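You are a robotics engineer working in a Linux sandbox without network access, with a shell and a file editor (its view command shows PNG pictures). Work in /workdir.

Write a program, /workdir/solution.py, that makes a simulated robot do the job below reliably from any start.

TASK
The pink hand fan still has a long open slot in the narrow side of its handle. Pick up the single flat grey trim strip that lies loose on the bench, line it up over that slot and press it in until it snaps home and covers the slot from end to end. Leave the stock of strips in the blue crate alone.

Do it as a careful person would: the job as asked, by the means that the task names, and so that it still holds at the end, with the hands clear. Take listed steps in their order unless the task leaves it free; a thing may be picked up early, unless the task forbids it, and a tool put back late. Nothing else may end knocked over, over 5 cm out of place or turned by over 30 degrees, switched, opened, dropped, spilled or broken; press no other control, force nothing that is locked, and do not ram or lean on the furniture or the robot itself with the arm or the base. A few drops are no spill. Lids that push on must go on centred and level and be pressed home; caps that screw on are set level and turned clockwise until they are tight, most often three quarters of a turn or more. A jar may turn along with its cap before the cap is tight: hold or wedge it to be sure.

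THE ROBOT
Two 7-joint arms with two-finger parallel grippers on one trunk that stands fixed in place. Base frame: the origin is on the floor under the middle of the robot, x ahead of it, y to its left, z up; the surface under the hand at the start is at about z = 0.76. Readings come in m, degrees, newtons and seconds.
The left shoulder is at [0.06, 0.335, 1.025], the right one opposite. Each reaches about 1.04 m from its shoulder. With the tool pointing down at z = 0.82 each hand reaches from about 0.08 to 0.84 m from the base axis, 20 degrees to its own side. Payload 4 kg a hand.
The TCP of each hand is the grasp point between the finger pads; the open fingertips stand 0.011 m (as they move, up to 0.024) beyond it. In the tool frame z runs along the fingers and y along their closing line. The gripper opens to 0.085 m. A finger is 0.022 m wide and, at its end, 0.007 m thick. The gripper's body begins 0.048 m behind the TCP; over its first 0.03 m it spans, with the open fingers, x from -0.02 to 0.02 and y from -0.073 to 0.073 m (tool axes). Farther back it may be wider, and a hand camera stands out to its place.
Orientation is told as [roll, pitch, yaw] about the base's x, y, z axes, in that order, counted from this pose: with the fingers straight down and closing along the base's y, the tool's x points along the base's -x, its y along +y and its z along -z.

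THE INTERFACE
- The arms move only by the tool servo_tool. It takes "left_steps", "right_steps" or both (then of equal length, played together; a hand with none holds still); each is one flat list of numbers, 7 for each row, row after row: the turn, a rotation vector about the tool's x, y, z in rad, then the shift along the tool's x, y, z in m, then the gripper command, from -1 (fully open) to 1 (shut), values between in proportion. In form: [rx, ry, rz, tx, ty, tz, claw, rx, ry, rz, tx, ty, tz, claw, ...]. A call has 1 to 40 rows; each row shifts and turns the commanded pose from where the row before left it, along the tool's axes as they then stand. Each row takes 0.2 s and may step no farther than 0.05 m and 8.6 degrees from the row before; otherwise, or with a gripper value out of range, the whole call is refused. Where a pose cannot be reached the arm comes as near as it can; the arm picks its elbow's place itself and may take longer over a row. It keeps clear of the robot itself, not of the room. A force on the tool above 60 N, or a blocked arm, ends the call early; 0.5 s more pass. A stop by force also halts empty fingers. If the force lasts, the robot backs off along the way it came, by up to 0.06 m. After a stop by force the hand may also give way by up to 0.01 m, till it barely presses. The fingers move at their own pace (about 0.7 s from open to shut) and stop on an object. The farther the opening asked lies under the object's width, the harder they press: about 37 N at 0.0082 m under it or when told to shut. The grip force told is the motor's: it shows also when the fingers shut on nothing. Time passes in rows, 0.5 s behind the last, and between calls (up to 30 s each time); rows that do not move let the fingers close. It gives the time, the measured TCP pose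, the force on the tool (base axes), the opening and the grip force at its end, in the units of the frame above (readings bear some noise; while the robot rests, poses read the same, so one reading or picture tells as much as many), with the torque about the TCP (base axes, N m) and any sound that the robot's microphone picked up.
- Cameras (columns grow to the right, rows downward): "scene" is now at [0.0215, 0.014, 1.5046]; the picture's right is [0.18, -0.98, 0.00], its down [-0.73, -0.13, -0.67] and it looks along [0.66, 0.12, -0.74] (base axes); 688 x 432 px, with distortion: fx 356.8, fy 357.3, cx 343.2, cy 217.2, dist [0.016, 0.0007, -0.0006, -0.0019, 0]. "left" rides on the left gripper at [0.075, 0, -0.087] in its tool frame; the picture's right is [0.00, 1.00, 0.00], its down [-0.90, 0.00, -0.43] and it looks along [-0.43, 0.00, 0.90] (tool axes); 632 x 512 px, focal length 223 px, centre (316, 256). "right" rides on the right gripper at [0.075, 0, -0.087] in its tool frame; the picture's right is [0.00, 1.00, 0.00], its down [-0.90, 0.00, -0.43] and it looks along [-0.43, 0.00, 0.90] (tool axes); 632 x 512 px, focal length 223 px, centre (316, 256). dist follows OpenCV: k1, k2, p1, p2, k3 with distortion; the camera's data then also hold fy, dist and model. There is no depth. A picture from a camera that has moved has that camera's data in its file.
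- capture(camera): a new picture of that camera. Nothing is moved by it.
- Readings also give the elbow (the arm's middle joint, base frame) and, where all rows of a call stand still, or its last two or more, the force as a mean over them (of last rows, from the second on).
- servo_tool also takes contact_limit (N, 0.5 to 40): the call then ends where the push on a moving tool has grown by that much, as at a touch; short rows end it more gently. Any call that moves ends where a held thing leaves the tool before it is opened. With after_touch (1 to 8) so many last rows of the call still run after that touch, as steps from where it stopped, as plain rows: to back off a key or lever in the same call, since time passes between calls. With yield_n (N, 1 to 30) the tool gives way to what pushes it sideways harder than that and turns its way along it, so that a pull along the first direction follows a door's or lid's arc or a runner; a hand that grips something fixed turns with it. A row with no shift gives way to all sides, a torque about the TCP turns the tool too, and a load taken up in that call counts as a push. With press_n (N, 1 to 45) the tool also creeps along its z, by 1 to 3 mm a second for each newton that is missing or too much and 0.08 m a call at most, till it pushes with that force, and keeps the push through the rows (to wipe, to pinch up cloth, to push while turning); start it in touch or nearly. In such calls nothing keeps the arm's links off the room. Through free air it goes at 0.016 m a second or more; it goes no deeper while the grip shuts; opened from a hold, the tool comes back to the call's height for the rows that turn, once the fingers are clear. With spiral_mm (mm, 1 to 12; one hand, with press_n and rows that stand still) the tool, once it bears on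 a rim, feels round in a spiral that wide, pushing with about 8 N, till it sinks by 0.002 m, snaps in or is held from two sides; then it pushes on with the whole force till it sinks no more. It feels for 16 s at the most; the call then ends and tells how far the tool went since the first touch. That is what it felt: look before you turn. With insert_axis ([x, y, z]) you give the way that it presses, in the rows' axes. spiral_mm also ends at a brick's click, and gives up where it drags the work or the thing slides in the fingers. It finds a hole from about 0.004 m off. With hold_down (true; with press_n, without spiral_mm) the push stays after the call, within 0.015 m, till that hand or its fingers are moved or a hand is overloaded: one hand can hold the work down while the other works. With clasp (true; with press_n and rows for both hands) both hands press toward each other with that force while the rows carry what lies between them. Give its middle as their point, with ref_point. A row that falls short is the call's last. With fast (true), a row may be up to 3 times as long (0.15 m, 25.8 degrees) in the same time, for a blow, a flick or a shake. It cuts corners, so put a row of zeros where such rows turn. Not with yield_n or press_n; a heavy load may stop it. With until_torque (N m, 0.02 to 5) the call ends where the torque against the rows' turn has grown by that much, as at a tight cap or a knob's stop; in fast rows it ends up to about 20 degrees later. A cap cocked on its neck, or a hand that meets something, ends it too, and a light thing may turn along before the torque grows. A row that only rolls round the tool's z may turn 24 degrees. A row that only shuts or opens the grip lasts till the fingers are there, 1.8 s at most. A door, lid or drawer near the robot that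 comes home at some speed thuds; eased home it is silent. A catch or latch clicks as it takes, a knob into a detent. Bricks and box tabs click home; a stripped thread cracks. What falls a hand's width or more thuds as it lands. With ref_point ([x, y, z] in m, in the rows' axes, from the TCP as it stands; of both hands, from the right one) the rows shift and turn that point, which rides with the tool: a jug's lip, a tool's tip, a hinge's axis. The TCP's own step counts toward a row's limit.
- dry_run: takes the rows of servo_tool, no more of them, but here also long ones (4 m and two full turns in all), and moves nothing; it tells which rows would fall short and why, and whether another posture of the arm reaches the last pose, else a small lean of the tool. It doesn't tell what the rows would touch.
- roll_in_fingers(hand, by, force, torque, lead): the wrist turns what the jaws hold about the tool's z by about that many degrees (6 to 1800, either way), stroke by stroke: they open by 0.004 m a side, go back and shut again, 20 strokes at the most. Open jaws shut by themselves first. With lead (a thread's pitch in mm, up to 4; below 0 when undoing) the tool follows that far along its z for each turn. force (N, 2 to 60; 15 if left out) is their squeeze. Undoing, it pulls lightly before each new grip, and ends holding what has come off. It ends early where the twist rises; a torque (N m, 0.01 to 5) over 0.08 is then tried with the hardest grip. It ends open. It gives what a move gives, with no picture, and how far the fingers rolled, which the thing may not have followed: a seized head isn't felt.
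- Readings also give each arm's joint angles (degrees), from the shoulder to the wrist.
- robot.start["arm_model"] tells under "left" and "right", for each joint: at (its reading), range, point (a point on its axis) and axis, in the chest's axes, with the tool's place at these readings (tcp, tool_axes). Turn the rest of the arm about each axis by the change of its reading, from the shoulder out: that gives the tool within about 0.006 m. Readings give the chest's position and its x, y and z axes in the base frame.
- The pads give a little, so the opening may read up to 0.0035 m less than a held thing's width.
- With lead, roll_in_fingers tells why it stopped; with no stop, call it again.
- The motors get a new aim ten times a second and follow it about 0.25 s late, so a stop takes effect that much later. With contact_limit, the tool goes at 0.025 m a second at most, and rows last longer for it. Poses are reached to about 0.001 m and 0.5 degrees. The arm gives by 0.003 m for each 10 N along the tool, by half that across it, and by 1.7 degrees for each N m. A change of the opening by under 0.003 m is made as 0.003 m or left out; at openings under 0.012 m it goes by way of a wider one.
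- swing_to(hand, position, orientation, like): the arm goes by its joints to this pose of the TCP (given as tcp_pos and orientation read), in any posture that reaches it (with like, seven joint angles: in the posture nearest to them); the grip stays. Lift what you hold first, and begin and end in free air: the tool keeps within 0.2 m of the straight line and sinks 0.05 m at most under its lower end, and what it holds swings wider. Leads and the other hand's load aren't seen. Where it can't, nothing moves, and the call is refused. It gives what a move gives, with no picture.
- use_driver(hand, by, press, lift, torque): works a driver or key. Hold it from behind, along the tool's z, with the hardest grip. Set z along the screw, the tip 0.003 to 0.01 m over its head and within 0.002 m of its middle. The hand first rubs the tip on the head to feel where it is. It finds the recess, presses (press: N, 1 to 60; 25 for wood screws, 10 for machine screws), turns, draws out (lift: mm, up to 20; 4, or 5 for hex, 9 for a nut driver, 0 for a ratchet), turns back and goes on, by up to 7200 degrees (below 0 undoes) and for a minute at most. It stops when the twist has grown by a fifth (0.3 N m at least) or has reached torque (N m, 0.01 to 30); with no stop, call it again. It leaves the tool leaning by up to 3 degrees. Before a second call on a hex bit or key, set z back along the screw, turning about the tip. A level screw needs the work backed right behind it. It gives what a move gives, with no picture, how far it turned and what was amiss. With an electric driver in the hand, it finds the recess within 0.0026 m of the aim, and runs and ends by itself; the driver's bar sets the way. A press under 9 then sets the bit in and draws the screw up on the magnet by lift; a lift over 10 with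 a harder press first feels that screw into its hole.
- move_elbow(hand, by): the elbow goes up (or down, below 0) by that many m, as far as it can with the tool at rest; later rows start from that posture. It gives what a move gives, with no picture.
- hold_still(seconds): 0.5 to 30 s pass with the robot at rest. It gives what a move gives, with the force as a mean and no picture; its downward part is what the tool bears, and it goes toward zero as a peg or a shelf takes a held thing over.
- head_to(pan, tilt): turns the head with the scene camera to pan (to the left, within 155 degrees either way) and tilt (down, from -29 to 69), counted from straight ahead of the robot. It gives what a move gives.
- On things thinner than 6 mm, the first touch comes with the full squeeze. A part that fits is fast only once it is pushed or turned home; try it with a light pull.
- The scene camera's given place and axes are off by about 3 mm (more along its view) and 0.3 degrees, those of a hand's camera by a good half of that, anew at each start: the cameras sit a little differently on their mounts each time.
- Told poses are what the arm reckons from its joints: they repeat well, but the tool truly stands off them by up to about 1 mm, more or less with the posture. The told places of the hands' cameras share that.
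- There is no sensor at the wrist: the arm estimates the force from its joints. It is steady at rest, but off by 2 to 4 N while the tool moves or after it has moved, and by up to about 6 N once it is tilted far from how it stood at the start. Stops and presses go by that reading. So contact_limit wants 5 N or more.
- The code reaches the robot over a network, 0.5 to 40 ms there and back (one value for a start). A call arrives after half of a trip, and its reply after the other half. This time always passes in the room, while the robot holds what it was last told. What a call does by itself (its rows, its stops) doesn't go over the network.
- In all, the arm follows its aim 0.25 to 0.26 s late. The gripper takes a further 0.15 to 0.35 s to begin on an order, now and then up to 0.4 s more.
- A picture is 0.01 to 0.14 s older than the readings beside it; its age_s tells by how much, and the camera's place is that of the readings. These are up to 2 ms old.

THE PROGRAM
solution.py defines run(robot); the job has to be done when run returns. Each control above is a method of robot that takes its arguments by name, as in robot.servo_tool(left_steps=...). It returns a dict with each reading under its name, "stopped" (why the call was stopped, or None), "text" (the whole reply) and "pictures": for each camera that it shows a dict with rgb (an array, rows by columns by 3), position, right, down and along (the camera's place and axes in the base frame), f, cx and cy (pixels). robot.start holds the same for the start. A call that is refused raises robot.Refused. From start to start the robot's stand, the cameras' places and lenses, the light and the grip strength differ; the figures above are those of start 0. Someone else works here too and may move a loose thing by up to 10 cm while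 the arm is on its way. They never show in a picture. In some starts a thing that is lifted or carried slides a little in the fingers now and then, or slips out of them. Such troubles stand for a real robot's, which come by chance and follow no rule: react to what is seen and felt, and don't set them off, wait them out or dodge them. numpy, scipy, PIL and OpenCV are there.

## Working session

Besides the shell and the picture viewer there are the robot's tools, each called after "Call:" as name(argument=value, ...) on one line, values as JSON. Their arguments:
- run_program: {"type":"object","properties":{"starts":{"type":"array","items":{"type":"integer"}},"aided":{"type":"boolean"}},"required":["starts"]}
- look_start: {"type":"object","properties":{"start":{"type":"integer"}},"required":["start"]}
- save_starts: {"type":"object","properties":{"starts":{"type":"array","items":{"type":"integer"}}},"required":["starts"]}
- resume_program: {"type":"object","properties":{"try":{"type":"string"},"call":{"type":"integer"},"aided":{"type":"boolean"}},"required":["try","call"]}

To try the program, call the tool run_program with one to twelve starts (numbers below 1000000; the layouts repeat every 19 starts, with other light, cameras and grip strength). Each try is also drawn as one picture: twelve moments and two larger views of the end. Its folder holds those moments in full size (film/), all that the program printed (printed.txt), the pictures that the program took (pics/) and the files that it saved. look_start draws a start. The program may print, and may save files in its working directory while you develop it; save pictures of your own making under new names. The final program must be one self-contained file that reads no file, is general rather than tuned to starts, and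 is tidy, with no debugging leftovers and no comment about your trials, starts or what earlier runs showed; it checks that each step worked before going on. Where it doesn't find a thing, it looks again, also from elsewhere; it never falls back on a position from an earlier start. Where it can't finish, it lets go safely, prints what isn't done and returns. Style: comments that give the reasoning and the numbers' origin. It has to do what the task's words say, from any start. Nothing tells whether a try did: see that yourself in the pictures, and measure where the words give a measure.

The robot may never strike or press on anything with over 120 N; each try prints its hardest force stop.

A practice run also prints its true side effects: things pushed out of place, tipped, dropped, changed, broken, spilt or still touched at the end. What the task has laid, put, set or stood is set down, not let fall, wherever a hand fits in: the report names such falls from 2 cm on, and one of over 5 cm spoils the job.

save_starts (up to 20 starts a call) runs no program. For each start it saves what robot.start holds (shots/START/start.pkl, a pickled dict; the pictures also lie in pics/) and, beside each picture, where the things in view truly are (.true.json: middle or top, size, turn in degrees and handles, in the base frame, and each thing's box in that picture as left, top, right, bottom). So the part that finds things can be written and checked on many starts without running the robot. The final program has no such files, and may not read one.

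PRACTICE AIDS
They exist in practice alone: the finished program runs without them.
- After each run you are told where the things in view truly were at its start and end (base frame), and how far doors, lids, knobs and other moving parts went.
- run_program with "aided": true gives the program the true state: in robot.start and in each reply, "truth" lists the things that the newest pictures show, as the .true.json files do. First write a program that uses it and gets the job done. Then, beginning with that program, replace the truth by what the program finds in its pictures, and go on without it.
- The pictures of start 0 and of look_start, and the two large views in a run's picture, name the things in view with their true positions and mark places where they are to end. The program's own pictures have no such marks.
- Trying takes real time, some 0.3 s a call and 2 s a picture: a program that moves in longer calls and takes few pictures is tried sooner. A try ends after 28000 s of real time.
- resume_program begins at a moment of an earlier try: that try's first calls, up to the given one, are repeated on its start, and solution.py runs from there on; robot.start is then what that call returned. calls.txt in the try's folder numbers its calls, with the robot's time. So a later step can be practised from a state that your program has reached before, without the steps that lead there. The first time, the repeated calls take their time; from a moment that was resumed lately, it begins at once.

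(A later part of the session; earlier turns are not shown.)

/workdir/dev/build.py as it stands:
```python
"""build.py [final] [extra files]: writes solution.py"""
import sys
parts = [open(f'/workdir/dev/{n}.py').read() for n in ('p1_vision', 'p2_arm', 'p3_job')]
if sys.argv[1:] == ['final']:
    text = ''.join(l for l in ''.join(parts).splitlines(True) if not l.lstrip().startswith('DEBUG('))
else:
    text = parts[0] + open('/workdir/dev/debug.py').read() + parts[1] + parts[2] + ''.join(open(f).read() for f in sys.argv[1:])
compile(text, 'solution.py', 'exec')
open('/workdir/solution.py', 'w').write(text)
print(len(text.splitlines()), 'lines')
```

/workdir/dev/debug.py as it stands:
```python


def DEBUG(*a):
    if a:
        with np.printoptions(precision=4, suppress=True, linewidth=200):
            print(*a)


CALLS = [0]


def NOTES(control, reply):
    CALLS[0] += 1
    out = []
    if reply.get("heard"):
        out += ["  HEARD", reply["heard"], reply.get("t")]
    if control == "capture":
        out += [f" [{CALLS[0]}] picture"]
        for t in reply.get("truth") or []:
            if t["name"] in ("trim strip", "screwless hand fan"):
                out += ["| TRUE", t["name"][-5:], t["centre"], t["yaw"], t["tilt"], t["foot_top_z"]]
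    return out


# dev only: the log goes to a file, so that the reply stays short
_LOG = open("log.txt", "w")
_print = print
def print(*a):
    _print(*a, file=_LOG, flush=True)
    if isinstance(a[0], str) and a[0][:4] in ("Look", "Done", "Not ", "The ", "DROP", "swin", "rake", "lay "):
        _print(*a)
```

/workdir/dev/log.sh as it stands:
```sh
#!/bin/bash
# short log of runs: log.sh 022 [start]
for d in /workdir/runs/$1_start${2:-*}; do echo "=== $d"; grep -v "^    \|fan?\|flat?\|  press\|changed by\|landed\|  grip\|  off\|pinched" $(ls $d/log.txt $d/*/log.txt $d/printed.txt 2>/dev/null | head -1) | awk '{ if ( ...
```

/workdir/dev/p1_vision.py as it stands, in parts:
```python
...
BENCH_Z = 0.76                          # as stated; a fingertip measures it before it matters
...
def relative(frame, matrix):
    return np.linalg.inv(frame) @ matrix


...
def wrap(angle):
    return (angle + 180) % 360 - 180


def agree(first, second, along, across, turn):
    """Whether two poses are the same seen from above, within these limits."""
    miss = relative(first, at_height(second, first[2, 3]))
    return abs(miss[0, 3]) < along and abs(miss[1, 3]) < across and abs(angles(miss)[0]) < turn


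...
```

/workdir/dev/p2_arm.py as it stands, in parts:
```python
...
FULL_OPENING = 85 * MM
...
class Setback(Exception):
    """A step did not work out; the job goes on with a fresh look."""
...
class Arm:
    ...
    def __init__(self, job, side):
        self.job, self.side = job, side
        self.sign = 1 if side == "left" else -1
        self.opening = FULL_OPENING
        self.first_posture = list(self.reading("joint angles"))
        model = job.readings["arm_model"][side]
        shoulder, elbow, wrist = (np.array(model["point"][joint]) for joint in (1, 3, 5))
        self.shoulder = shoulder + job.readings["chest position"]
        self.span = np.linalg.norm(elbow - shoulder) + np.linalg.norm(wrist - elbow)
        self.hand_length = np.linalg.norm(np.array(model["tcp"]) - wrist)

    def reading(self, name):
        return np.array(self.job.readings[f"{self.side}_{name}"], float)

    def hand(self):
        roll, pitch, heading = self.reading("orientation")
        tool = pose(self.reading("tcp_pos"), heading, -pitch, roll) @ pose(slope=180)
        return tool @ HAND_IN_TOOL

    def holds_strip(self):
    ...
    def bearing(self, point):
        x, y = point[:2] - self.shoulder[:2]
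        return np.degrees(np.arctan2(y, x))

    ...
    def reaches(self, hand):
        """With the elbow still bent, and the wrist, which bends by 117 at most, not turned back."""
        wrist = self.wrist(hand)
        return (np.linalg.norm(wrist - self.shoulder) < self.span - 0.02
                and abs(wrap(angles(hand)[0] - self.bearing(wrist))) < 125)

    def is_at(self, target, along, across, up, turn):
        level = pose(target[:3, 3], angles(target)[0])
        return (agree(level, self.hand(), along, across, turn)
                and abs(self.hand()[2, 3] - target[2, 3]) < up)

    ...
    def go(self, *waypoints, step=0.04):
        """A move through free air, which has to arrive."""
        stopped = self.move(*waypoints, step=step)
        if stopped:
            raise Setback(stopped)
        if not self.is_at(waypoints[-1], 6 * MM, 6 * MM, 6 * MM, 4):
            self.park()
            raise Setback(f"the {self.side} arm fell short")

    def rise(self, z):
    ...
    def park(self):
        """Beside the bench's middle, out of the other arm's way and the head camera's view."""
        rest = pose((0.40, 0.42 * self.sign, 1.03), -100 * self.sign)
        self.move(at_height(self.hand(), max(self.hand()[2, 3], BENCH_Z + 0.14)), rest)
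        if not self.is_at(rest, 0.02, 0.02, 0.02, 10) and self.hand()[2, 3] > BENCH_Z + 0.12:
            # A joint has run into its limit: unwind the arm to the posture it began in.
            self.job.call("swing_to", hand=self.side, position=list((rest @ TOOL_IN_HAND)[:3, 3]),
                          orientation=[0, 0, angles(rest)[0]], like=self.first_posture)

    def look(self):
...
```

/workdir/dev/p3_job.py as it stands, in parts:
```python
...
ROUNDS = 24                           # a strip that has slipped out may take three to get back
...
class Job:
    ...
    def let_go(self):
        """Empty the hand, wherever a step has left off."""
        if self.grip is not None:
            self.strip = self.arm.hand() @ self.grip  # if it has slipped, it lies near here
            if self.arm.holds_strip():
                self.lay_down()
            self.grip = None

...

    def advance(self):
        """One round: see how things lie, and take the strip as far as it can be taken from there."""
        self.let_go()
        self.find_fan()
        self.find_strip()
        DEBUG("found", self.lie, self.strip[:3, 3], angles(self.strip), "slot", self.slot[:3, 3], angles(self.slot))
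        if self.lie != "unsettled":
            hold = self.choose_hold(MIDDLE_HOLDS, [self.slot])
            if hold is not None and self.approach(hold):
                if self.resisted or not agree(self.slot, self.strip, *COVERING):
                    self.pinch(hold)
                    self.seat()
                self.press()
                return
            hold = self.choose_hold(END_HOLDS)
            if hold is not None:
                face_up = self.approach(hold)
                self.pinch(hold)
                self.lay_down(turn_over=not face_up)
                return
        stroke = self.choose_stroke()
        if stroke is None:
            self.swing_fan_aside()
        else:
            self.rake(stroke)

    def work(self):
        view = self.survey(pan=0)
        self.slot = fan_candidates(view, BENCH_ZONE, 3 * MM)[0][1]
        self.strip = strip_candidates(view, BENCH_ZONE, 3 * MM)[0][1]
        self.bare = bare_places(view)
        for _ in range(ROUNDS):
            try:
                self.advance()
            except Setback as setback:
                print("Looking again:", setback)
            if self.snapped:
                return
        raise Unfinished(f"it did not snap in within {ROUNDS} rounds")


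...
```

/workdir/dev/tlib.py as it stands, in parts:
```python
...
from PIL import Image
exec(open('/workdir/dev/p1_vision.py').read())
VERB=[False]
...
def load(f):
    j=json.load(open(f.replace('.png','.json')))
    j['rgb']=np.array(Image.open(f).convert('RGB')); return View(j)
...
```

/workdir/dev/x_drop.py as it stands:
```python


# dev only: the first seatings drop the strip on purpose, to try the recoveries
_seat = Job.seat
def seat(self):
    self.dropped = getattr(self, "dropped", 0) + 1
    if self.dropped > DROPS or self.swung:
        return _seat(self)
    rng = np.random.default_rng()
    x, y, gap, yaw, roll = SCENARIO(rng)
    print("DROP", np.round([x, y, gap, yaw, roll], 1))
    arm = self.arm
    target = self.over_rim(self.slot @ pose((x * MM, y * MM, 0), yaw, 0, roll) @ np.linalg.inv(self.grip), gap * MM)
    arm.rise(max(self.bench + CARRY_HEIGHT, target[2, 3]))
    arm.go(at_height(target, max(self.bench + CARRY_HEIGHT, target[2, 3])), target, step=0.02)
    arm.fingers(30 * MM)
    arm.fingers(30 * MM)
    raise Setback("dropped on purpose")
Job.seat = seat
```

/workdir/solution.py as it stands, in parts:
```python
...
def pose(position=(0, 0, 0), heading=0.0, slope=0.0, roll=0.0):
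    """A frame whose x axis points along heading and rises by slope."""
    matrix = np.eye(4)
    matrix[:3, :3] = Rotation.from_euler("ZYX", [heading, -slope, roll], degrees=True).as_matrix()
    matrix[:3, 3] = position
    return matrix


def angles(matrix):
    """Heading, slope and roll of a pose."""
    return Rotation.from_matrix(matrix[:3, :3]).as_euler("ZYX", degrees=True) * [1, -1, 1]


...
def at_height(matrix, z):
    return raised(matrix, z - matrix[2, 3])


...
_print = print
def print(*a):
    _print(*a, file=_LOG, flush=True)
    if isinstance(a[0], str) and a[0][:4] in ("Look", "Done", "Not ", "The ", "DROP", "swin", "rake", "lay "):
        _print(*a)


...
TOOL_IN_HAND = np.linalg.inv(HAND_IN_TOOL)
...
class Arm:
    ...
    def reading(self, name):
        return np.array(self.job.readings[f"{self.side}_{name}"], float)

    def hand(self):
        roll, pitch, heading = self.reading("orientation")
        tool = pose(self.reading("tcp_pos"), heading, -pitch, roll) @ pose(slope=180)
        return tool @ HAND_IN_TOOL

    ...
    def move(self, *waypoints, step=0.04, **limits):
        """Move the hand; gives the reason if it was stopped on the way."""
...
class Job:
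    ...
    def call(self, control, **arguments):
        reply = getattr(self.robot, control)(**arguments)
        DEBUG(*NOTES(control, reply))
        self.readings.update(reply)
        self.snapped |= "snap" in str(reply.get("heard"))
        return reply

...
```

```bash
cd /workdir && W=220 dev/log.sh 026 0 | head -70; grep -c swing_to runs/026_start0/calls.txt; sed -n 70,112p runs/026_start0/calls.txt | tr '\n' ';'
```

```text
=== /workdir/runs/026_start0
 [6] picture | TRUE d fan [0.813, -0.079, 0.783] -18.0 3 [0.76, 0.806] | TRUE strip [0.72, 0.05, 0.761] -90.0 0 [0.76, 0.762]
found flat [0.7203 0.051  0.7574] [-89.8594  -0.0146   0.0153] slot [ 0.8024 -0.0741  0.7975] [-17.9814   3.2009  -0.0428]
hold left [-0. 32. -0.]
DROP [-59.   -1.6   9.8  -1.2  -9.4]
Looking again: dropped on purpose
 [26] picture | TRUE d fan [0.813, -0.079, 0.783] -18.0 3 [0.76, 0.806] | TRUE strip [0.746, -0.058, 0.79] -18.0 43 [0.76, 0.82]
  unsettled? 0.78 (array([ 0.7533, -0.0567,  0.7812]), np.float64(176.0))
found unsettled [ 0.7533 -0.0567  0.7812] [176.  -0.   0.] slot [ 0.8008 -0.0733  0.8033] [-17.9924   3.1993  -0.0452]
rake [ 0.03    0.022  -0.0214] [-4. 32.  0.]
 [41] picture | TRUE d fan [0.813, -0.079, 0.783] -18.0 3 [0.76, 0.806] | TRUE strip [0.758, -0.021, 0.761] -18.0 0 [0.76, 0.762]
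found flat [ 0.7578 -0.0198  0.7579] [-17.4207  -0.0907   0.003 ] slot [ 0.8025 -0.0739  0.7978] [-17.8543   3.1987   0.0209]
hold left None
hold left [-0. 50.  0.]
lay down False [0.59   0.09   0.7705]
 [62] picture | TRUE d fan [0.813, -0.079, 0.783] -18.0 3 [0.76, 0.806] | TRUE strip [0.608, 0.128, 0.761] -114.0 0 [0.76, 0.762]
found flat [0.6084 0.1291 0.7564] [-113.8678   -0.0014    0.0208] slot [ 0.802  -0.0737  0.7974] [-17.9435   3.1979   0.0259]
hold left [ 0. 32. -0.]
DROP [-57.5   1.4   7.6  -1.6  -0.2]
Looking again: dropped on purpose
 [82] picture | TRUE d fan [0.813, -0.079, 0.783] -18.0 3 [0.76, 0.806] | TRUE strip [0.764, -0.03, 0.761] 7.0 180 [0.76, 0.762]
found flat [ 0.7628 -0.0287  0.7573] [ 6.7665 -0.0614  0.0018] slot [ 0.802  -0.0737  0.7967] [-17.9823   3.2025   0.0245]
hold left None
hold left [ 0. 50. -0.]
lay down True [0.59   0.09   0.7692]
 [103] picture | TRUE d fan [0.813, -0.079, 0.783] -18.0 3 [0.76, 0.806] | TRUE strip [0.571, 0.047, 0.761] 65.0 0 [0.76, 0.762]
found flat [0.5712 0.0478 0.758 ] [65.1054  0.0497 -0.0072] slot [ 0.8017 -0.0745  0.7973] [-18.0323   3.1965   0.0299]
hold left [-0. 32. -0.]
Looking again: the left arm fell short
found flat [0.5713 0.0474 0.7577] [64.8789  0.0023 -0.008 ] slot [ 0.8013 -0.0745  0.7981] [-18.068    3.199   -0.0427]
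hold left [-0. 32. -0.]
Looking again: the left arm fell short
found flat [0.5709 0.0474 0.7577] [64.8941  0.008  -0.0055] slot [ 0.8019 -0.0749  0.7984] [-18.0905   3.1948  -0.0401]
hold left [ 0. 32. -0.]
Looking again: the left arm fell short
found flat [0.571  0.0474 0.7578] [64.8752 -0.0012 -0.0085] slot [ 0.8016 -0.0744  0.7974] [-18.0128   3.1995   0.0308]
hold left [ 0. 32.  0.]
Looking again: the left arm fell short
found flat [0.5711 0.0474 0.7581] [64.8972 -0.0009 -0.0092] slot [ 0.8015 -0.0745  0.7971] [-18.0503   3.2003  -0.0386]
hold left [-0. 32. -0.]
Looking again: the left arm fell short
found flat [0.5713 0.0475 0.7579] [64.8712  0.015  -0.0113] slot [ 0.8015 -0.0748  0.7978] [-18.0715   3.2036   0.0328]
hold left [ 0. 32. -0.]
Looking again: the left arm fell short
found flat [0.5713 0.0474 0.7579] [64.907   0.0037 -0.0132] slot [ 0.8016 -0.0742  0.7976] [-18.0326   3.2014   0.0287]
hold left [-0. 32.  0.]
Looking again: the left arm fell short
found flat [0.5715 0.0477 0.7577] [64.8902  0.0115 -0.01  ] slot [ 0.8018 -0.0748  0.7977] [-18.1522   3.2016  -0.0363]
hold left [ 0. 32. -0.]
Looking again: the left arm fell short
found flat [0.5711 0.0474 0.7577] [64.9042 -0.0007 -0.0071] slot [ 0.8016 -0.0746  0.7976] [-18.0441   3.2003  -0.0426]
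hold left [-0. 32.  0.]
Looking again: the left arm fell short
found flat [0.5711 0.0475 0.7579] [64.8672 -0.0064 -0.0085] slot [ 0.8016 -0.0747  0.7975] [-18.0511   3.1995  -0.0411]
hold left [-0. 32.  0.]
Looking again: the left arm fell short
found flat [0.5711 0.0472 0.7578] [64.9513 -0.0003 -0.0132] slot [ 0.8019 -0.0746  0.7972] [-18.0657   3.1964  -0.0399]
hold left [-0. 32.  0.]
Looking again: the left arm fell short
found flat [0.5711 0.0472 0.7577] [64.8965  0.0043 -0.0098] slot [ 0.8014 -0.0746  0.7978] [-18.0657   3.2017  -0.0379]
hold left [ 0. 32.  0.]
Looking again: the left arm fell short
found flat [0.5713 0.0476 0.7576] [64.9339  0.0007 -0.0091] slot [ 0.8016 -0.0745  0.7976] [-18.0506   3.199   -0.0413]
hold left [-0. 32. -0.]
Looking again: the left arm fell short
found flat [0.5713 0.0473 0.7575] [64.8978  0.0137 -0.0098] slot [ 0.8017 -0.0748  0.7977] [-18.0744   3.1968  -0.0375]
hold left [ 0. 32. -0.]
Looking again: the left arm fell short
found flat [0.5713 0.0475 0.7577] [64.8515  0.0098 -0.0135] slot [ 0.8017 -0.0745  0.7977] [-18.0924   3.1942  -0.0373]
hold left [ 0. 32.  0.]
0
70 140.9 s servo_tool;71 143.9 s servo_tool;72 145.4 s servo_tool;73 146.1 s servo_tool;74 147.3 s servo_tool;75 148.4 s servo_tool;76 149.7 s servo_tool;77 154.8 s servo_tool;78 156.1 s servo_tool;79 156.8 s servo_tool;80 158.1 s servo_tool;81 159.9 s servo_tool;82 159.9 s capture;83 162.6 s servo_tool;84 162.6 s capture;85 166.0 s servo_tool;86 166.0 s capture;87 169.3 s servo_tool;88 170.4 s servo_tool;89 170.5 s capture;90 172.9 s servo_tool;91 176.0 s servo_tool;92 177.6 s servo_tool;93 178.3 s servo_tool;94 179.7 s servo_tool;95 180.8 s servo_tool;96 182.1 s servo_tool;97 190.8 s servo_tool;98 193.5 s servo_tool;99 194.2 s servo_tool;100 195.5 s servo_tool;101 196.5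 s servo_tool;102 202.2 s servo_tool;103 202.2 s capture;104 205.8 s servo_tool;105 205.9 s capture;106 209.1 s servo_tool;107 213.8 s servo_tool;108 218.3 s servo_tool;109 218.3 s capture;110 221.2 s servo_tool;111 221.2 s capture;112 224.9 s servo_tool;
```

View /workdir/runs/026_start0/film.png

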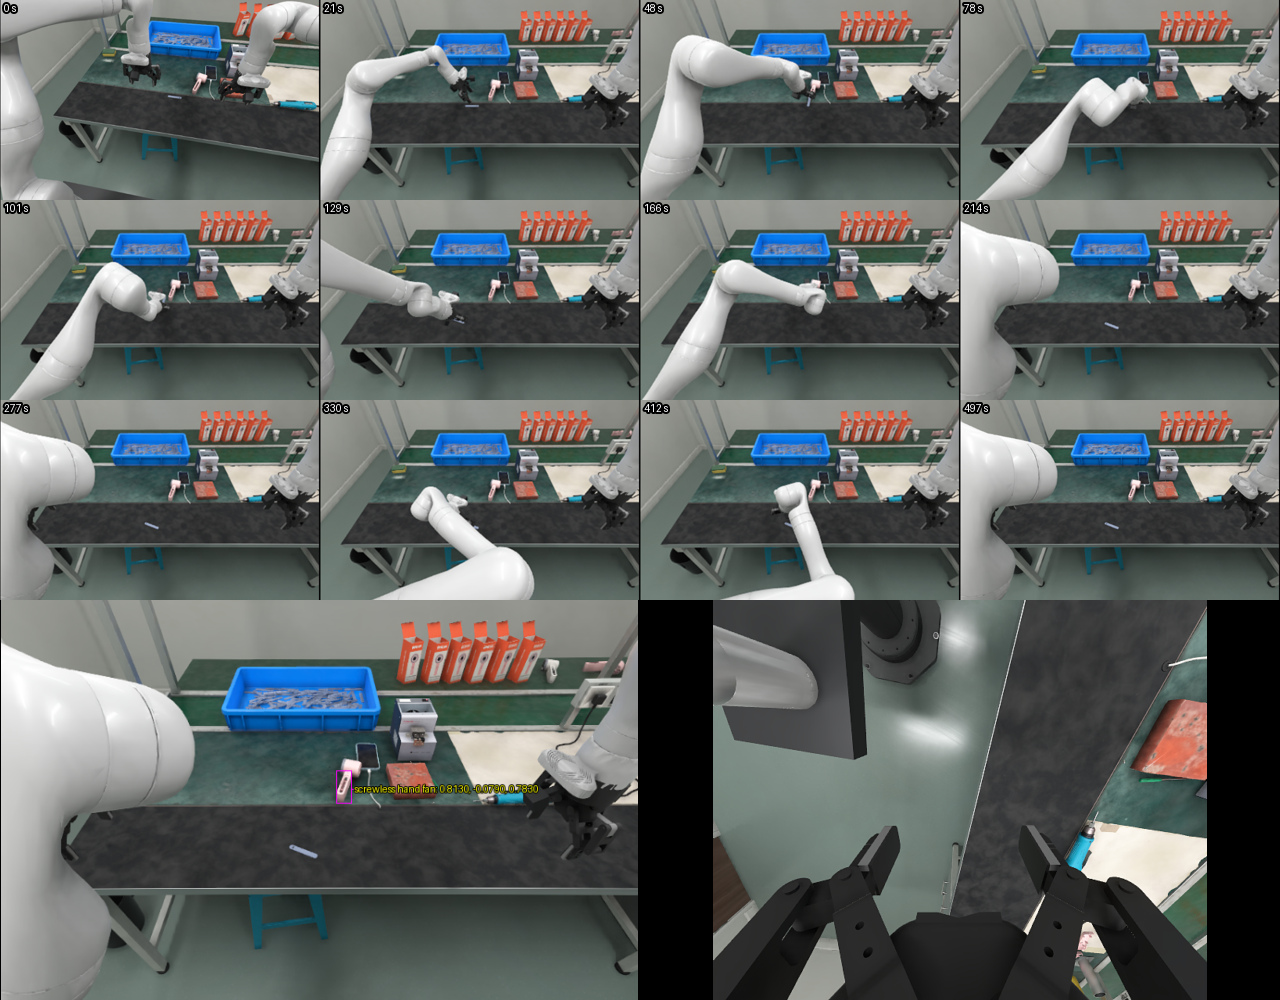

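```bash
cd /workdir && cp solution.py /tmp/sol_keep.py && python3 - <<'E'
import pickle
for s in (0,1,2,5):
    st=pickle.load(open(f'shots/{s}/start.pkl','rb'))
    print(st['left_joint angles'], st['left_elbow'], st['right_joint angles'])
print(st['arm_model']['left']['range'])
E
cat > dev/x_posture.py <<'E'


def run(robot):
    job = Job(robot); arm = job.arm
    def show(tag, r=None):
        _print(tag, arm.reading("joint angles"), arm.reading("elbow"), arm.hand()[:3, 3].round(3), angles(arm.hand()).round(1), job.readings["t"])
    show("start"); _print(robot.start["text"][:600])
    rest = pose((0.40, 0.42, 1.03), -100)
    arm.move(at_height(arm.hand(), 0.9), rest); show("parked")
    like = [-4.1, 28.5, -37.9, 75.3, 17.2, 81.8, 147.1]
    for k in range(2):
        r = job.call("swing_to", hand="left", position=list((rest @ TOOL_IN_HAND)[:3, 3]), orientation=[0, 0, -100], like=like)
        show("swung"); _print(r["text"][:300])
    for h in (-18, 65, 80, 90, -114, -140):
        arm.move(pose((0.571, 0.047, 0.825), h, 32)); show(h)
    arm.move(at_height(arm.hand(), 0.9), rest); show("parked")
    r = job.call("move_elbow", hand="left", by=0.2); show("elbow"); _print(r["text"][:300])
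E
python3 dev/build.py dev/x_posture.py
```

```text
[-4.1, 28.5, -37.9, 75.3, 17.2, 81.8, 147.1] [0.2559, 0.3511, 1.3961] [-16.2, 32.5, -54.9, 82.0, 26.6, 79.1, 140.6]
[-3.4, 21.0, -24.1, 82.4, 8.6, 78.3, 159.0] [0.2079, 0.3449, 1.418] [-25.1, 33.0, -64.0, 85.2, 29.9, 80.3, 139.7]
[1.4, 18.7, -35.6, 80.8, 10.8, 83.9, 143.3] [0.1911, 0.333, 1.4249] [-11.5, 31.5, -48.3, 81.5, 23.6, 77.3, 142.3]
[4.9, 32.2, -30.4, 76.2, 16.1, 75.9, 144.7] [0.281, 0.317, 1.3829] [-27.6, 31.0, -65.7, 82.7, 28.2, 84.1, 142.3]
[[-175.0, 175.0], [-126.0, 126.0], [-175.0, 175.0], [2.0, 145.0], [-175.0, 175.0], [-117.0, 117.0], [-175.0, 175.0]]
1000 lines
```

Call:
resume_program(try="026_start0", call=106, aided=true)

```text
start 0: the program ran to its end; ended at 251 s after 11 calls; force stops 0; side effects: none; picture: runs/027_start0/film.png
truly, at the start (base frame, m): screwless hand fan middle [0.813, -0.079, 0.783], turned -18.0 degrees; trim strip middle [0.72, 0.05, 0.761], turned -90.0 degrees; charging cable middle [0.814, -0.17, 0.763]; red work block middle [0.85, -0.3, 0.775], turned -88.0 degrees
truly, at the end (base frame, m): screwless hand fan middle [0.813, -0.079, 0.783], turned -18.0 degrees
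truly, parts that move: fan head turns from 0 (shut) to 80 (open) degrees: 0 at the start, 0 to 0 on the way, 0 at the end; driver bit turns from 0 (shut) to 360 (open) degrees: -0 at the start, -0 to -0 on the way, -0 at the end
at its end (1 is at the shoulder); short by 0.005 m and 7.0 degrees)
right_tcp_pos: [0.3978, -0.4086, 1.0536]
right_orientation: [0.2, 0.0, -79.9]
right_wrist_force: [-0.7, 0.8, -0.6]
right_ft_torque: [-0.19, -0.2
parked [ 51.8  33.5 104.5 100.2 147.7 -89.4 -24.1] [0.218  0.1519 1.372 ] [0.4   0.419 1.031] [-100.     0.1   -0. ] 214.0
swung [-138.4  -45.6  -68.6   97.4  -42.5   99.6  -11.1] [0.2818 0.121  1.315 ] [0.397 0.398 1.03 ] [79.9  0.1 -0. ] 227.9
t: 227.9
left_tcp_pos: [0.399, 0.4091, 1.0542]
left_orientation: [0.0, 0.1, -100.1]
left_wrist_force: [1.0, 0.5, -0.2]
left_ft_torque: [-0.52, 0.04, 0.1]
left_grip_width: 0.0852
left_grasp_force: 0.0
left_joint angles: [-138.4, -45.6, -68.6, 97.4, -42.5, 99.6, -11.1]
left_elbow: [0.2818, 0.121, 1.31
swung [-138.4  -45.7  -68.6   97.4  -42.5   99.6  -11.1] [0.2819 0.1199 1.315 ] [0.397 0.398 1.03 ] [79.9  0.2 -0. ] 228.6
t: 228.6
left_tcp_pos: [0.3989, 0.409, 1.054]
left_orientation: [0.0, 0.2, -100.1]
left_wrist_force: [1.0, 0.5, -0.2]
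left_ft_torque: [-0.52, 0.05, 0.1]
left_grip_width: 0.0852
left_grasp_force: 0.1
left_joint angles: [-138.4, -45.7, -68.6, 97.4, -42.5, 99.6, -11.1]
left_elbow: [0.2819, 0.1199, 1.31
-18 [-105.3  -62.2 -100.7  108.4  -94.1   52.2   58.6] [ 0.146  -0.035   1.2152] [0.572 0.047 0.826] [-17.8  31.9  -0.1] 232.7
65 [-109.9  -86.2  -76.7   63.3  -62.3   91.9  -67.7] [ 0.1929 -0.0689  1.046 ] [0.571 0.048 0.826] [65.4 32.2 -0.4] 235.8
80 [-117.2  -85.4  -77.6   49.7  -61.8  102.3  -85.6] [ 0.243  -0.0481  1.052 ] [0.571 0.047 0.825] [79.6 32.   0.3] 236.7
90 [-122.2  -84.6  -78.7   40.9  -62.8  108.6  -98.1] [ 0.2738 -0.0309  1.058 ] [0.57  0.046 0.825] [89.8 31.9  0.1] 237.6
-114 [-141.5  -67.9 -111.1   70.5  -83.   103.5  138.4] [0.3581 0.075  1.177 ] [0.571 0.047 0.824] [-1.138e+02  3.220e+01  1.000e-01] 244.1
-140 [-148.8  -69.9 -122.    48.6  -70.5  108.9  147.6] [0.392  0.1111 1.1652] [0.571 0.047 0.825] [-140.5   32.     0.3] 245.4
parked [-132.8  -28.7  -85.4   97.2  -28.6   86.   150.3] [0.1929 0.17   1.391 ] [0.399 0.419 1.032] [-99.9  -0.   -0.1] 249.1
elbow [-144.3  -12.  -117.1   97.4  -10.8   77.5  129. ] [0.127 0.264 1.435] [0.399 0.418 1.032] [-99.9  -0.   -0.2] 251.0
t: 251.0
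left_tcp_pos: [0.397, 0.4076, 1.0557]
left_orientation: [0.2, 0.0, 80.1]
left_wrist_force: [1.0, -1.8, -0.9]
left_ft_torque: [-0.09, 0.25, 0.18]
left_grip_width: 0.0852
left_grasp_force: 0.0
left_joint angles: [-144.3, -12.0, -117.1, 97.4, -10.8, 77.5, 129.0]
left_elbow: [0.127, 0.264, 1.43
```

```bash
cd /workdir && python3 - <<'E'
def sub(f,a,b):
    s=open(f).read(); assert s.count(a)==1,(f,a,s.count(a)); open(f,'w').write(s.replace(a,b))
V,A,J='dev/p1_vision.py','dev/p2_arm.py','dev/p3_job.py'
sub(A,'''            self.park()
            raise Setback(f"the {self.side} arm fell short")
''','''            self.unreached.append(waypoints[-1])
            raise Setback(f"the {self.side} arm fell short")
''')
sub(A,'''        rest = pose((0.40, 0.42 * self.sign, 1.03), -100 * self.sign)
        self.move(at_height(self.hand(), max(self.hand()[2, 3], BENCH_Z + 0.14)), rest)
        if not self.is_at(rest, 0.02, 0.02, 0.02, 10) and self.hand()[2, 3] > BENCH_Z + 0.12:
            # A joint has run into its limit: unwind the arm to the posture it began in.
            self.job.call("swing_to", hand=self.side, position=list((rest @ TOOL_IN_HAND)[:3, 3]),
                          orientation=[0, 0, angles(rest)[0]], like=self.first_posture)
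''','''        self.opening = FULL_OPENING
        self.move(at_height(self.hand(), max(self.hand()[2, 3], BENCH_Z + 0.14)),
                  pose((0.40, 0.42 * self.sign, 1.03), -100 * self.sign))
        if self.at_rest is None:
            self.at_rest = [self.reading(name) for name in ("tcp_pos", "orientation", "joint angles")]

    def unwind(self):
        """Park in the first posture: moves with a straight wrist wind the joints toward their ends."""
        self.park()
        position, orientation, joints = self.at_rest
        DEBUG("  unwind", self.reading("joint angles"), joints)
        if np.abs(self.reading("joint angles") - joints).max() > 30:
            self.job.call("swing_to", hand=self.side, position=position.tolist(),
                          orientation=orientation.tolist(), like=joints.tolist())
            DEBUG("  unwound", self.reading("joint angles"), self.job.readings["t"], self.job.readings["stopped"])
''')
sub(A,'''        self.opening = FULL_OPENING
        self.move(at_height(self.hand(), max''','''        self.move(at_height(self.hand(), max''')
sub(A,'''        self.first_posture = list(self.reading("joint angles"))
''','''        self.at_rest = None  # its readings when first parked
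        self.unreached = []  # poses that it fell short of
''')
sub(A,'''        return (np.linalg.norm(wrist - self.shoulder) < self.span - 0.02
                and abs(wrap(angles(hand)[0] - self.bearing(wrist))) < 125)
''','''        return (np.linalg.norm(wrist - self.shoulder) < self.span - 0.02
                and abs(wrap(angles(hand)[0] - self.bearing(wrist))) < 125
                and sum(agree(missed, hand, 0.03, 0.03, 15) for missed in self.unreached) < 2)
''')
sub(V,'''    miss = relative(first, at_height(second, first[2, 3]))
    return abs(miss[0, 3]) < along and abs(miss[1, 3]) < across and abs(angles(miss)[0]) < turn
''','''    miss = relative(pose(first[:3, 3], angles(first)[0]), second)
    return abs(miss[0, 3]) < along and abs(miss[1, 3]) < across and abs(angles(miss)[0]) < turn
''')
sub(A,'''        level = pose(target[:3, 3], angles(target)[0])
        return (agree(level, self.hand(), along, across, turn)
''','''        return (agree(target, self.hand(), along, across, turn)
''')
sub(J,'''    def advance(self):
        """One round: see how things lie, and take the strip as far as it can be taken from there."""
        self.let_go()
''','''    def advance(self):
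        """One round: see how things lie, and take the strip as far as it can be taken from there."""
''')
sub(J,'''        for _ in range(ROUNDS):
            try:
                self.advance()
''','''        for done in range(ROUNDS):
            try:
                if done:
                    self.let_go()
                    self.arm.unwind()
                self.advance()
''')
sub('dev/debug.py','''    if control == "capture":
        out += [f" [{CALLS[0]}] picture"]
''','''    if control == "capture":
        out += [f" [{CALLS[0]}] picture"]
        print("    joints", reply.get("left_joint angles"), reply.get("left_elbow"))
''')
E
cat > dev/s_rim.py <<'E'
DROPS = 3
def SCENARIO(rng):
    return rng.uniform(-38, 12), rng.uniform(-11, 11), rng.uniform(7, 10), rng.normal(0, 12), rng.uniform(-15, 15)
E
python3 dev/build.py dev/x_drop.py dev/s_rim.py
```

```text
1017 lines
```

Call:
run_program(starts=[0,1,2,5,10,12], aided=true)

```text
start 0: the program ran to its end; ended at 171 s after 94 calls; force stops 0; side effects: none; picture: runs/028_start0/film.png
truly, at the start (base frame, m): screwless hand fan middle [0.813, -0.079, 0.783], turned -18.0 degrees; trim strip middle [0.72, 0.05, 0.761], turned -90.0 degrees; charging cable middle [0.814, -0.17, 0.763]; red work block middle [0.85, -0.3, 0.775], turned -88.0 degrees
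truly, at the end (base frame, m): screwless hand fan middle [0.809, -0.115, 0.783], turned 3.0 degrees
truly, parts that move: fan head turns from 0 (shut) to 80 (open) degrees: 0 at the start, 0 to 0.8 on the way, 0.8 at the end; fan button slides from 0 (shut) to 1 (open) mm: -0 at the start, -0 to -0 on the way, -0 at the end; driver bit turns from 0 (shut) to 360 (open) degrees: -0 at the start, -0 to -0 on the way, -0 at the end
DROP [  3.2  -9.1   8.5 -19.8  -2.8]
Looking again: dropped on purpose
DROP [ 8.8  7.9  9.7  9.6 13.2]
Looking again: dropped on purpose
swing 21.0
Done: the strip has snapped home and covers the slot.

start 1: the program ran to its end; ended at 186 s after 107 calls; force stops 0; side effects: none; picture: runs/028_start1/film.png
truly, at the start (base frame, m): screwless hand fan middle [0.713, -0.079, 0.783], turned -18.0 degrees; charging cable middle [0.714, -0.17, 0.763]; trim strip middle [0.62, 0.05, 0.761], turned -90.0 degrees; red work block middle [0.75, -0.3, 0.775], turned -88.0 degrees; small screwdriver middle [0.791, -0.375, 0.764], turned -78.0 degrees; fan head middle [0.797, -0.106, 0.788], turned to 0.0 degrees (shut 0.0, open 80.0); driver bit middle [0.653, -0.511, 0.777], turned to -0.0 degrees (shut 0.0, open 360.0); charging plug middle [0.81, -0.171, 0.765], turned -91.0 degrees
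truly, at the end (base frame, m): screwless hand fan middle [0.731, -0.042, 0.783], turned -37.0 degrees; driver bit middle [0.653, -0.511, 0.777], turned to -0.0 degrees (shut 0.0, open 360.0)
truly, parts that move: fan head turns from 0 (shut) to 80 (open) degrees: 0 at the start, 0 to 0.4 on the way, 0.4 at the end; driver bit turns from 0 (shut) to 360 (open) degrees: -0 at the start, -0 to -0 on the way, -0 at the end; fan button slides from 0 (shut) to 1 (open) mm: -0 at the start, -0 to -0 on the way, -0 at the end
DROP [ -0.5   5.5   9.2 -28.1   0.7]
Looking again: dropped on purpose
DROP [-33.5 -10.5   8.3   4.5   5.4]
Looking again: dropped on purpose
Looking again: the fingers missed the strip
swing -21.0
Done: the strip has snapped home and covers the slot.

start 2: the program ran to its end; ended at 195 s after 107 calls; force stops 0; side effects: none; picture: runs/028_start2/film.png
truly, at the start (base frame, m): screwless hand fan middle [0.763, -0.079, 0.783], turned -18.0 degrees; charging cable middle [0.764, -0.17, 0.763]; trim strip middle [0.67, 0.05, 0.761], turned -90.0 degrees; red work block middle [0.8, -0.3, 0.775], turned -88.0 degrees; fan head middle [0.847, -0.106, 0.788], turned to 0.0 degrees (shut 0.0, open 80.0); charging plug middle [0.86, -0.171, 0.765], turned -91.0 degrees; driver bit middle [0.703, -0.511, 0.777], turned to -0.0 degrees (shut 0.0, open 360.0)
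truly, at the end (base frame, m): screwless hand fan middle [0.758, -0.116, 0.783], turned 4.0 degrees; driver bit middle [0.703, -0.511, 0.777], turned to -0.0 degrees (shut 0.0, open 360.0); small screw middle [0.708, -0.357, 0.761], turned 30.0 degrees
truly, parts that move: fan head turns from 0 (shut) to 80 (open) degrees: 0 at the start, 0 to 1.4 on the way, 1.4 at the end; driver bit turns from 0 (shut) to 360 (open) degrees: -0 at the start, -0 to -0 on the way, -0 at the end; fan button slides from 0 (shut) to 1 (open) mm: -0 at the start, -0 to -0 on the way, -0 at the end
DROP [-10.1   9.7   8.1  11.8  10.6]
Looking again: dropped on purpose
swing 21.0
lay down True [0.53 0.09 0.77]
Done: the strip has snapped home and covers the slot.

start 5: the program ran to its end; ended at 277 s after 133 calls; force stops 0; side effects: none; picture: runs/028_start5/film.png
truly, at the start (base frame, m): screwless hand fan middle [0.763, -0.079, 0.783], turned -18.0 degrees; trim strip middle [0.67, 0.05, 0.761], turned -90.0 degrees; charging cable middle [0.764, -0.17, 0.763]; red work block middle [0.8, -0.3, 0.775], turned -88.0 degrees; driver bit middle [0.703, -0.511, 0.777], turned to -0.0 degrees (shut 0.0, open 360.0); small screwdriver middle [0.841, -0.375, 0.764], turned -78.0 degrees
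truly, at the end (base frame, m): screwless hand fan middle [0.782, -0.042, 0.783], turned -39.0 degrees; driver bit middle [0.703, -0.511, 0.777], turned to -0.0 degrees (shut 0.0, open 360.0)
truly, parts that move: driver bit turns from 0 (shut) to 360 (open) degrees: -0 at the start, -0 to -0 on the way, -0 at the end; fan head turns from 0 (shut) to 80 (open) degrees: 0 at the start, 0 to 0.2 on the way, 0.2 at the end; fan button slides from 0 (shut) to 1 (open) mm: -0 at the start, -0 to -0 on the way, -0 at the end; fan impeller turns from 0 (shut) to 360 (open) degrees: 0 at the start, 0 to 0 on the way, 0 at the end
DROP [  6.7 -10.7   8.8  -4.4  -7.8]
Looking again: dropped on purpose
swing -21.0
rake [ 0.     -0.022  -0.0144] [-16.  32.   0.]
Looking again: the fan has been moved
lay down True [0.53   0.09   0.7696]
Done: the strip has snapped home and covers the slot.

start 10: the program crashed; ended at 126 s after 59 calls; force stops 0; side effects: none; picture: runs/028_start10/film.png
truly, at the start (base frame, m): screwless hand fan middle [0.713, -0.079, 0.783], turned -18.0 degrees; trim strip middle [0.62, 0.05, 0.761], turned -90.0 degrees
truly, at the end (base frame, m): screwless hand fan middle [0.713, -0.071, 0.783], turned -21.0 degrees; fan head middle [0.796, -0.103, 0.788], turned to 0.0 degrees (shut 0.0, open 80.0); charging cable middle [0.714, -0.17, 0.763]; charging plug middle [0.81, -0.171, 0.765], turned -91.0 degrees; phone middle [0.893, -0.174, 0.765], turned -91.0 degrees; red work block middle [0.75, -0.3, 0.775], turned -88.0 degrees; small screwdriver middle [0.791, -0.375, 0.764], turned -78.0 degrees; driver bit middle [0.653, -0.511, 0.777], turned to -0.0 degrees (shut 0.0, open 360.0); screw feeder middle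 [0.955, -0.341, 0.836], turned -90.0 degrees
truly, parts that move: driver bit turns from 0 (shut) to 360 (open) degrees: -0 at the start, -0 to -0 on the way, -0 at the end; fan head turns from 0 (shut) to 80 (open) degrees: 0 at the start, 0 to 0 on the way, 0 at the end; fan button slides from 0 (shut) to 1 (open) mm: -0 at the start, -0 to -0 on the way, -0 at the end
DROP [-11.8   2.1   8.    8.5  -1.2]
Looking again: dropped on purpose
Looking again: the fingers missed the strip
Looking again: the left arm fell short
Traceback (most recent call last):
  File "solution.py", line 982, in run
    job.work()
    ~~~~~~~~^^
  File "solution.py", line 971, in work
    self.advance()
    ~~~~~~~~~~~~^^
  File "solution.py", line 939, in advance
    self.find_strip()
    ~~~~~~~~~~~~~~~^^
  File "solution.py", line 697, in find_strip
    for view in self.peer_at(near):
                ~~~~~~~~~~~~^^^^^^
  File "solution.py", line 674, in peer_at
    [pose((*near[:2, 3], self.bench + PEER_HEIGHT), arm.bearing(near[:3, 3]))
            ~~~~^^^^^^^
TypeError: 'NoneType' object is not subscriptable

start 12: the program ran to its end; ended at 200 s after 113 calls; force stops 0; side effects: none; picture: runs/028_start12/film.png
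truly, at the start (base frame, m): screwless hand fan middle [0.813, -0.079, 0.783], turned -18.0 degrees; trim strip middle [0.72, 0.05, 0.761], turned -90.0 degrees; charging cable middle [0.814, -0.17, 0.763]
truly, at the end (base frame, m): screwless hand fan middle [0.814, -0.074, 0.783], turned -17.0 degrees
truly, parts that move: fan head turns from 0 (shut) to 80 (open) degrees: 0 at the start, 0 to 1.4 on the way, 1.4 at the end; fan button slides from 0 (shut) to 1 (open) mm: -0 at the start, -0 to -0 on the way, -0 at the end; driver bit turns from 0 (shut) to 360 (open) degrees: -0 at the start, -0 to -0 on the way, -0 at the end
DROP [ 4.2 -5.   7.8 -1.4 -3.9]
Looking again: dropped on purpose
Looking again: stopped in row 3 (left hand): the held thing left the tool; the commanded pose is now the measured one
Looking again: stopped in row 3 (left hand): the held thing left the tool; the commanded pose is now the measured one
DROP [ -8.2  -4.8   7.5 -16.5  -1.8]
Looking again: dropped on purpose
Not done: the strip is not pressed into the slot, because the fan is nowhere to be seen
```

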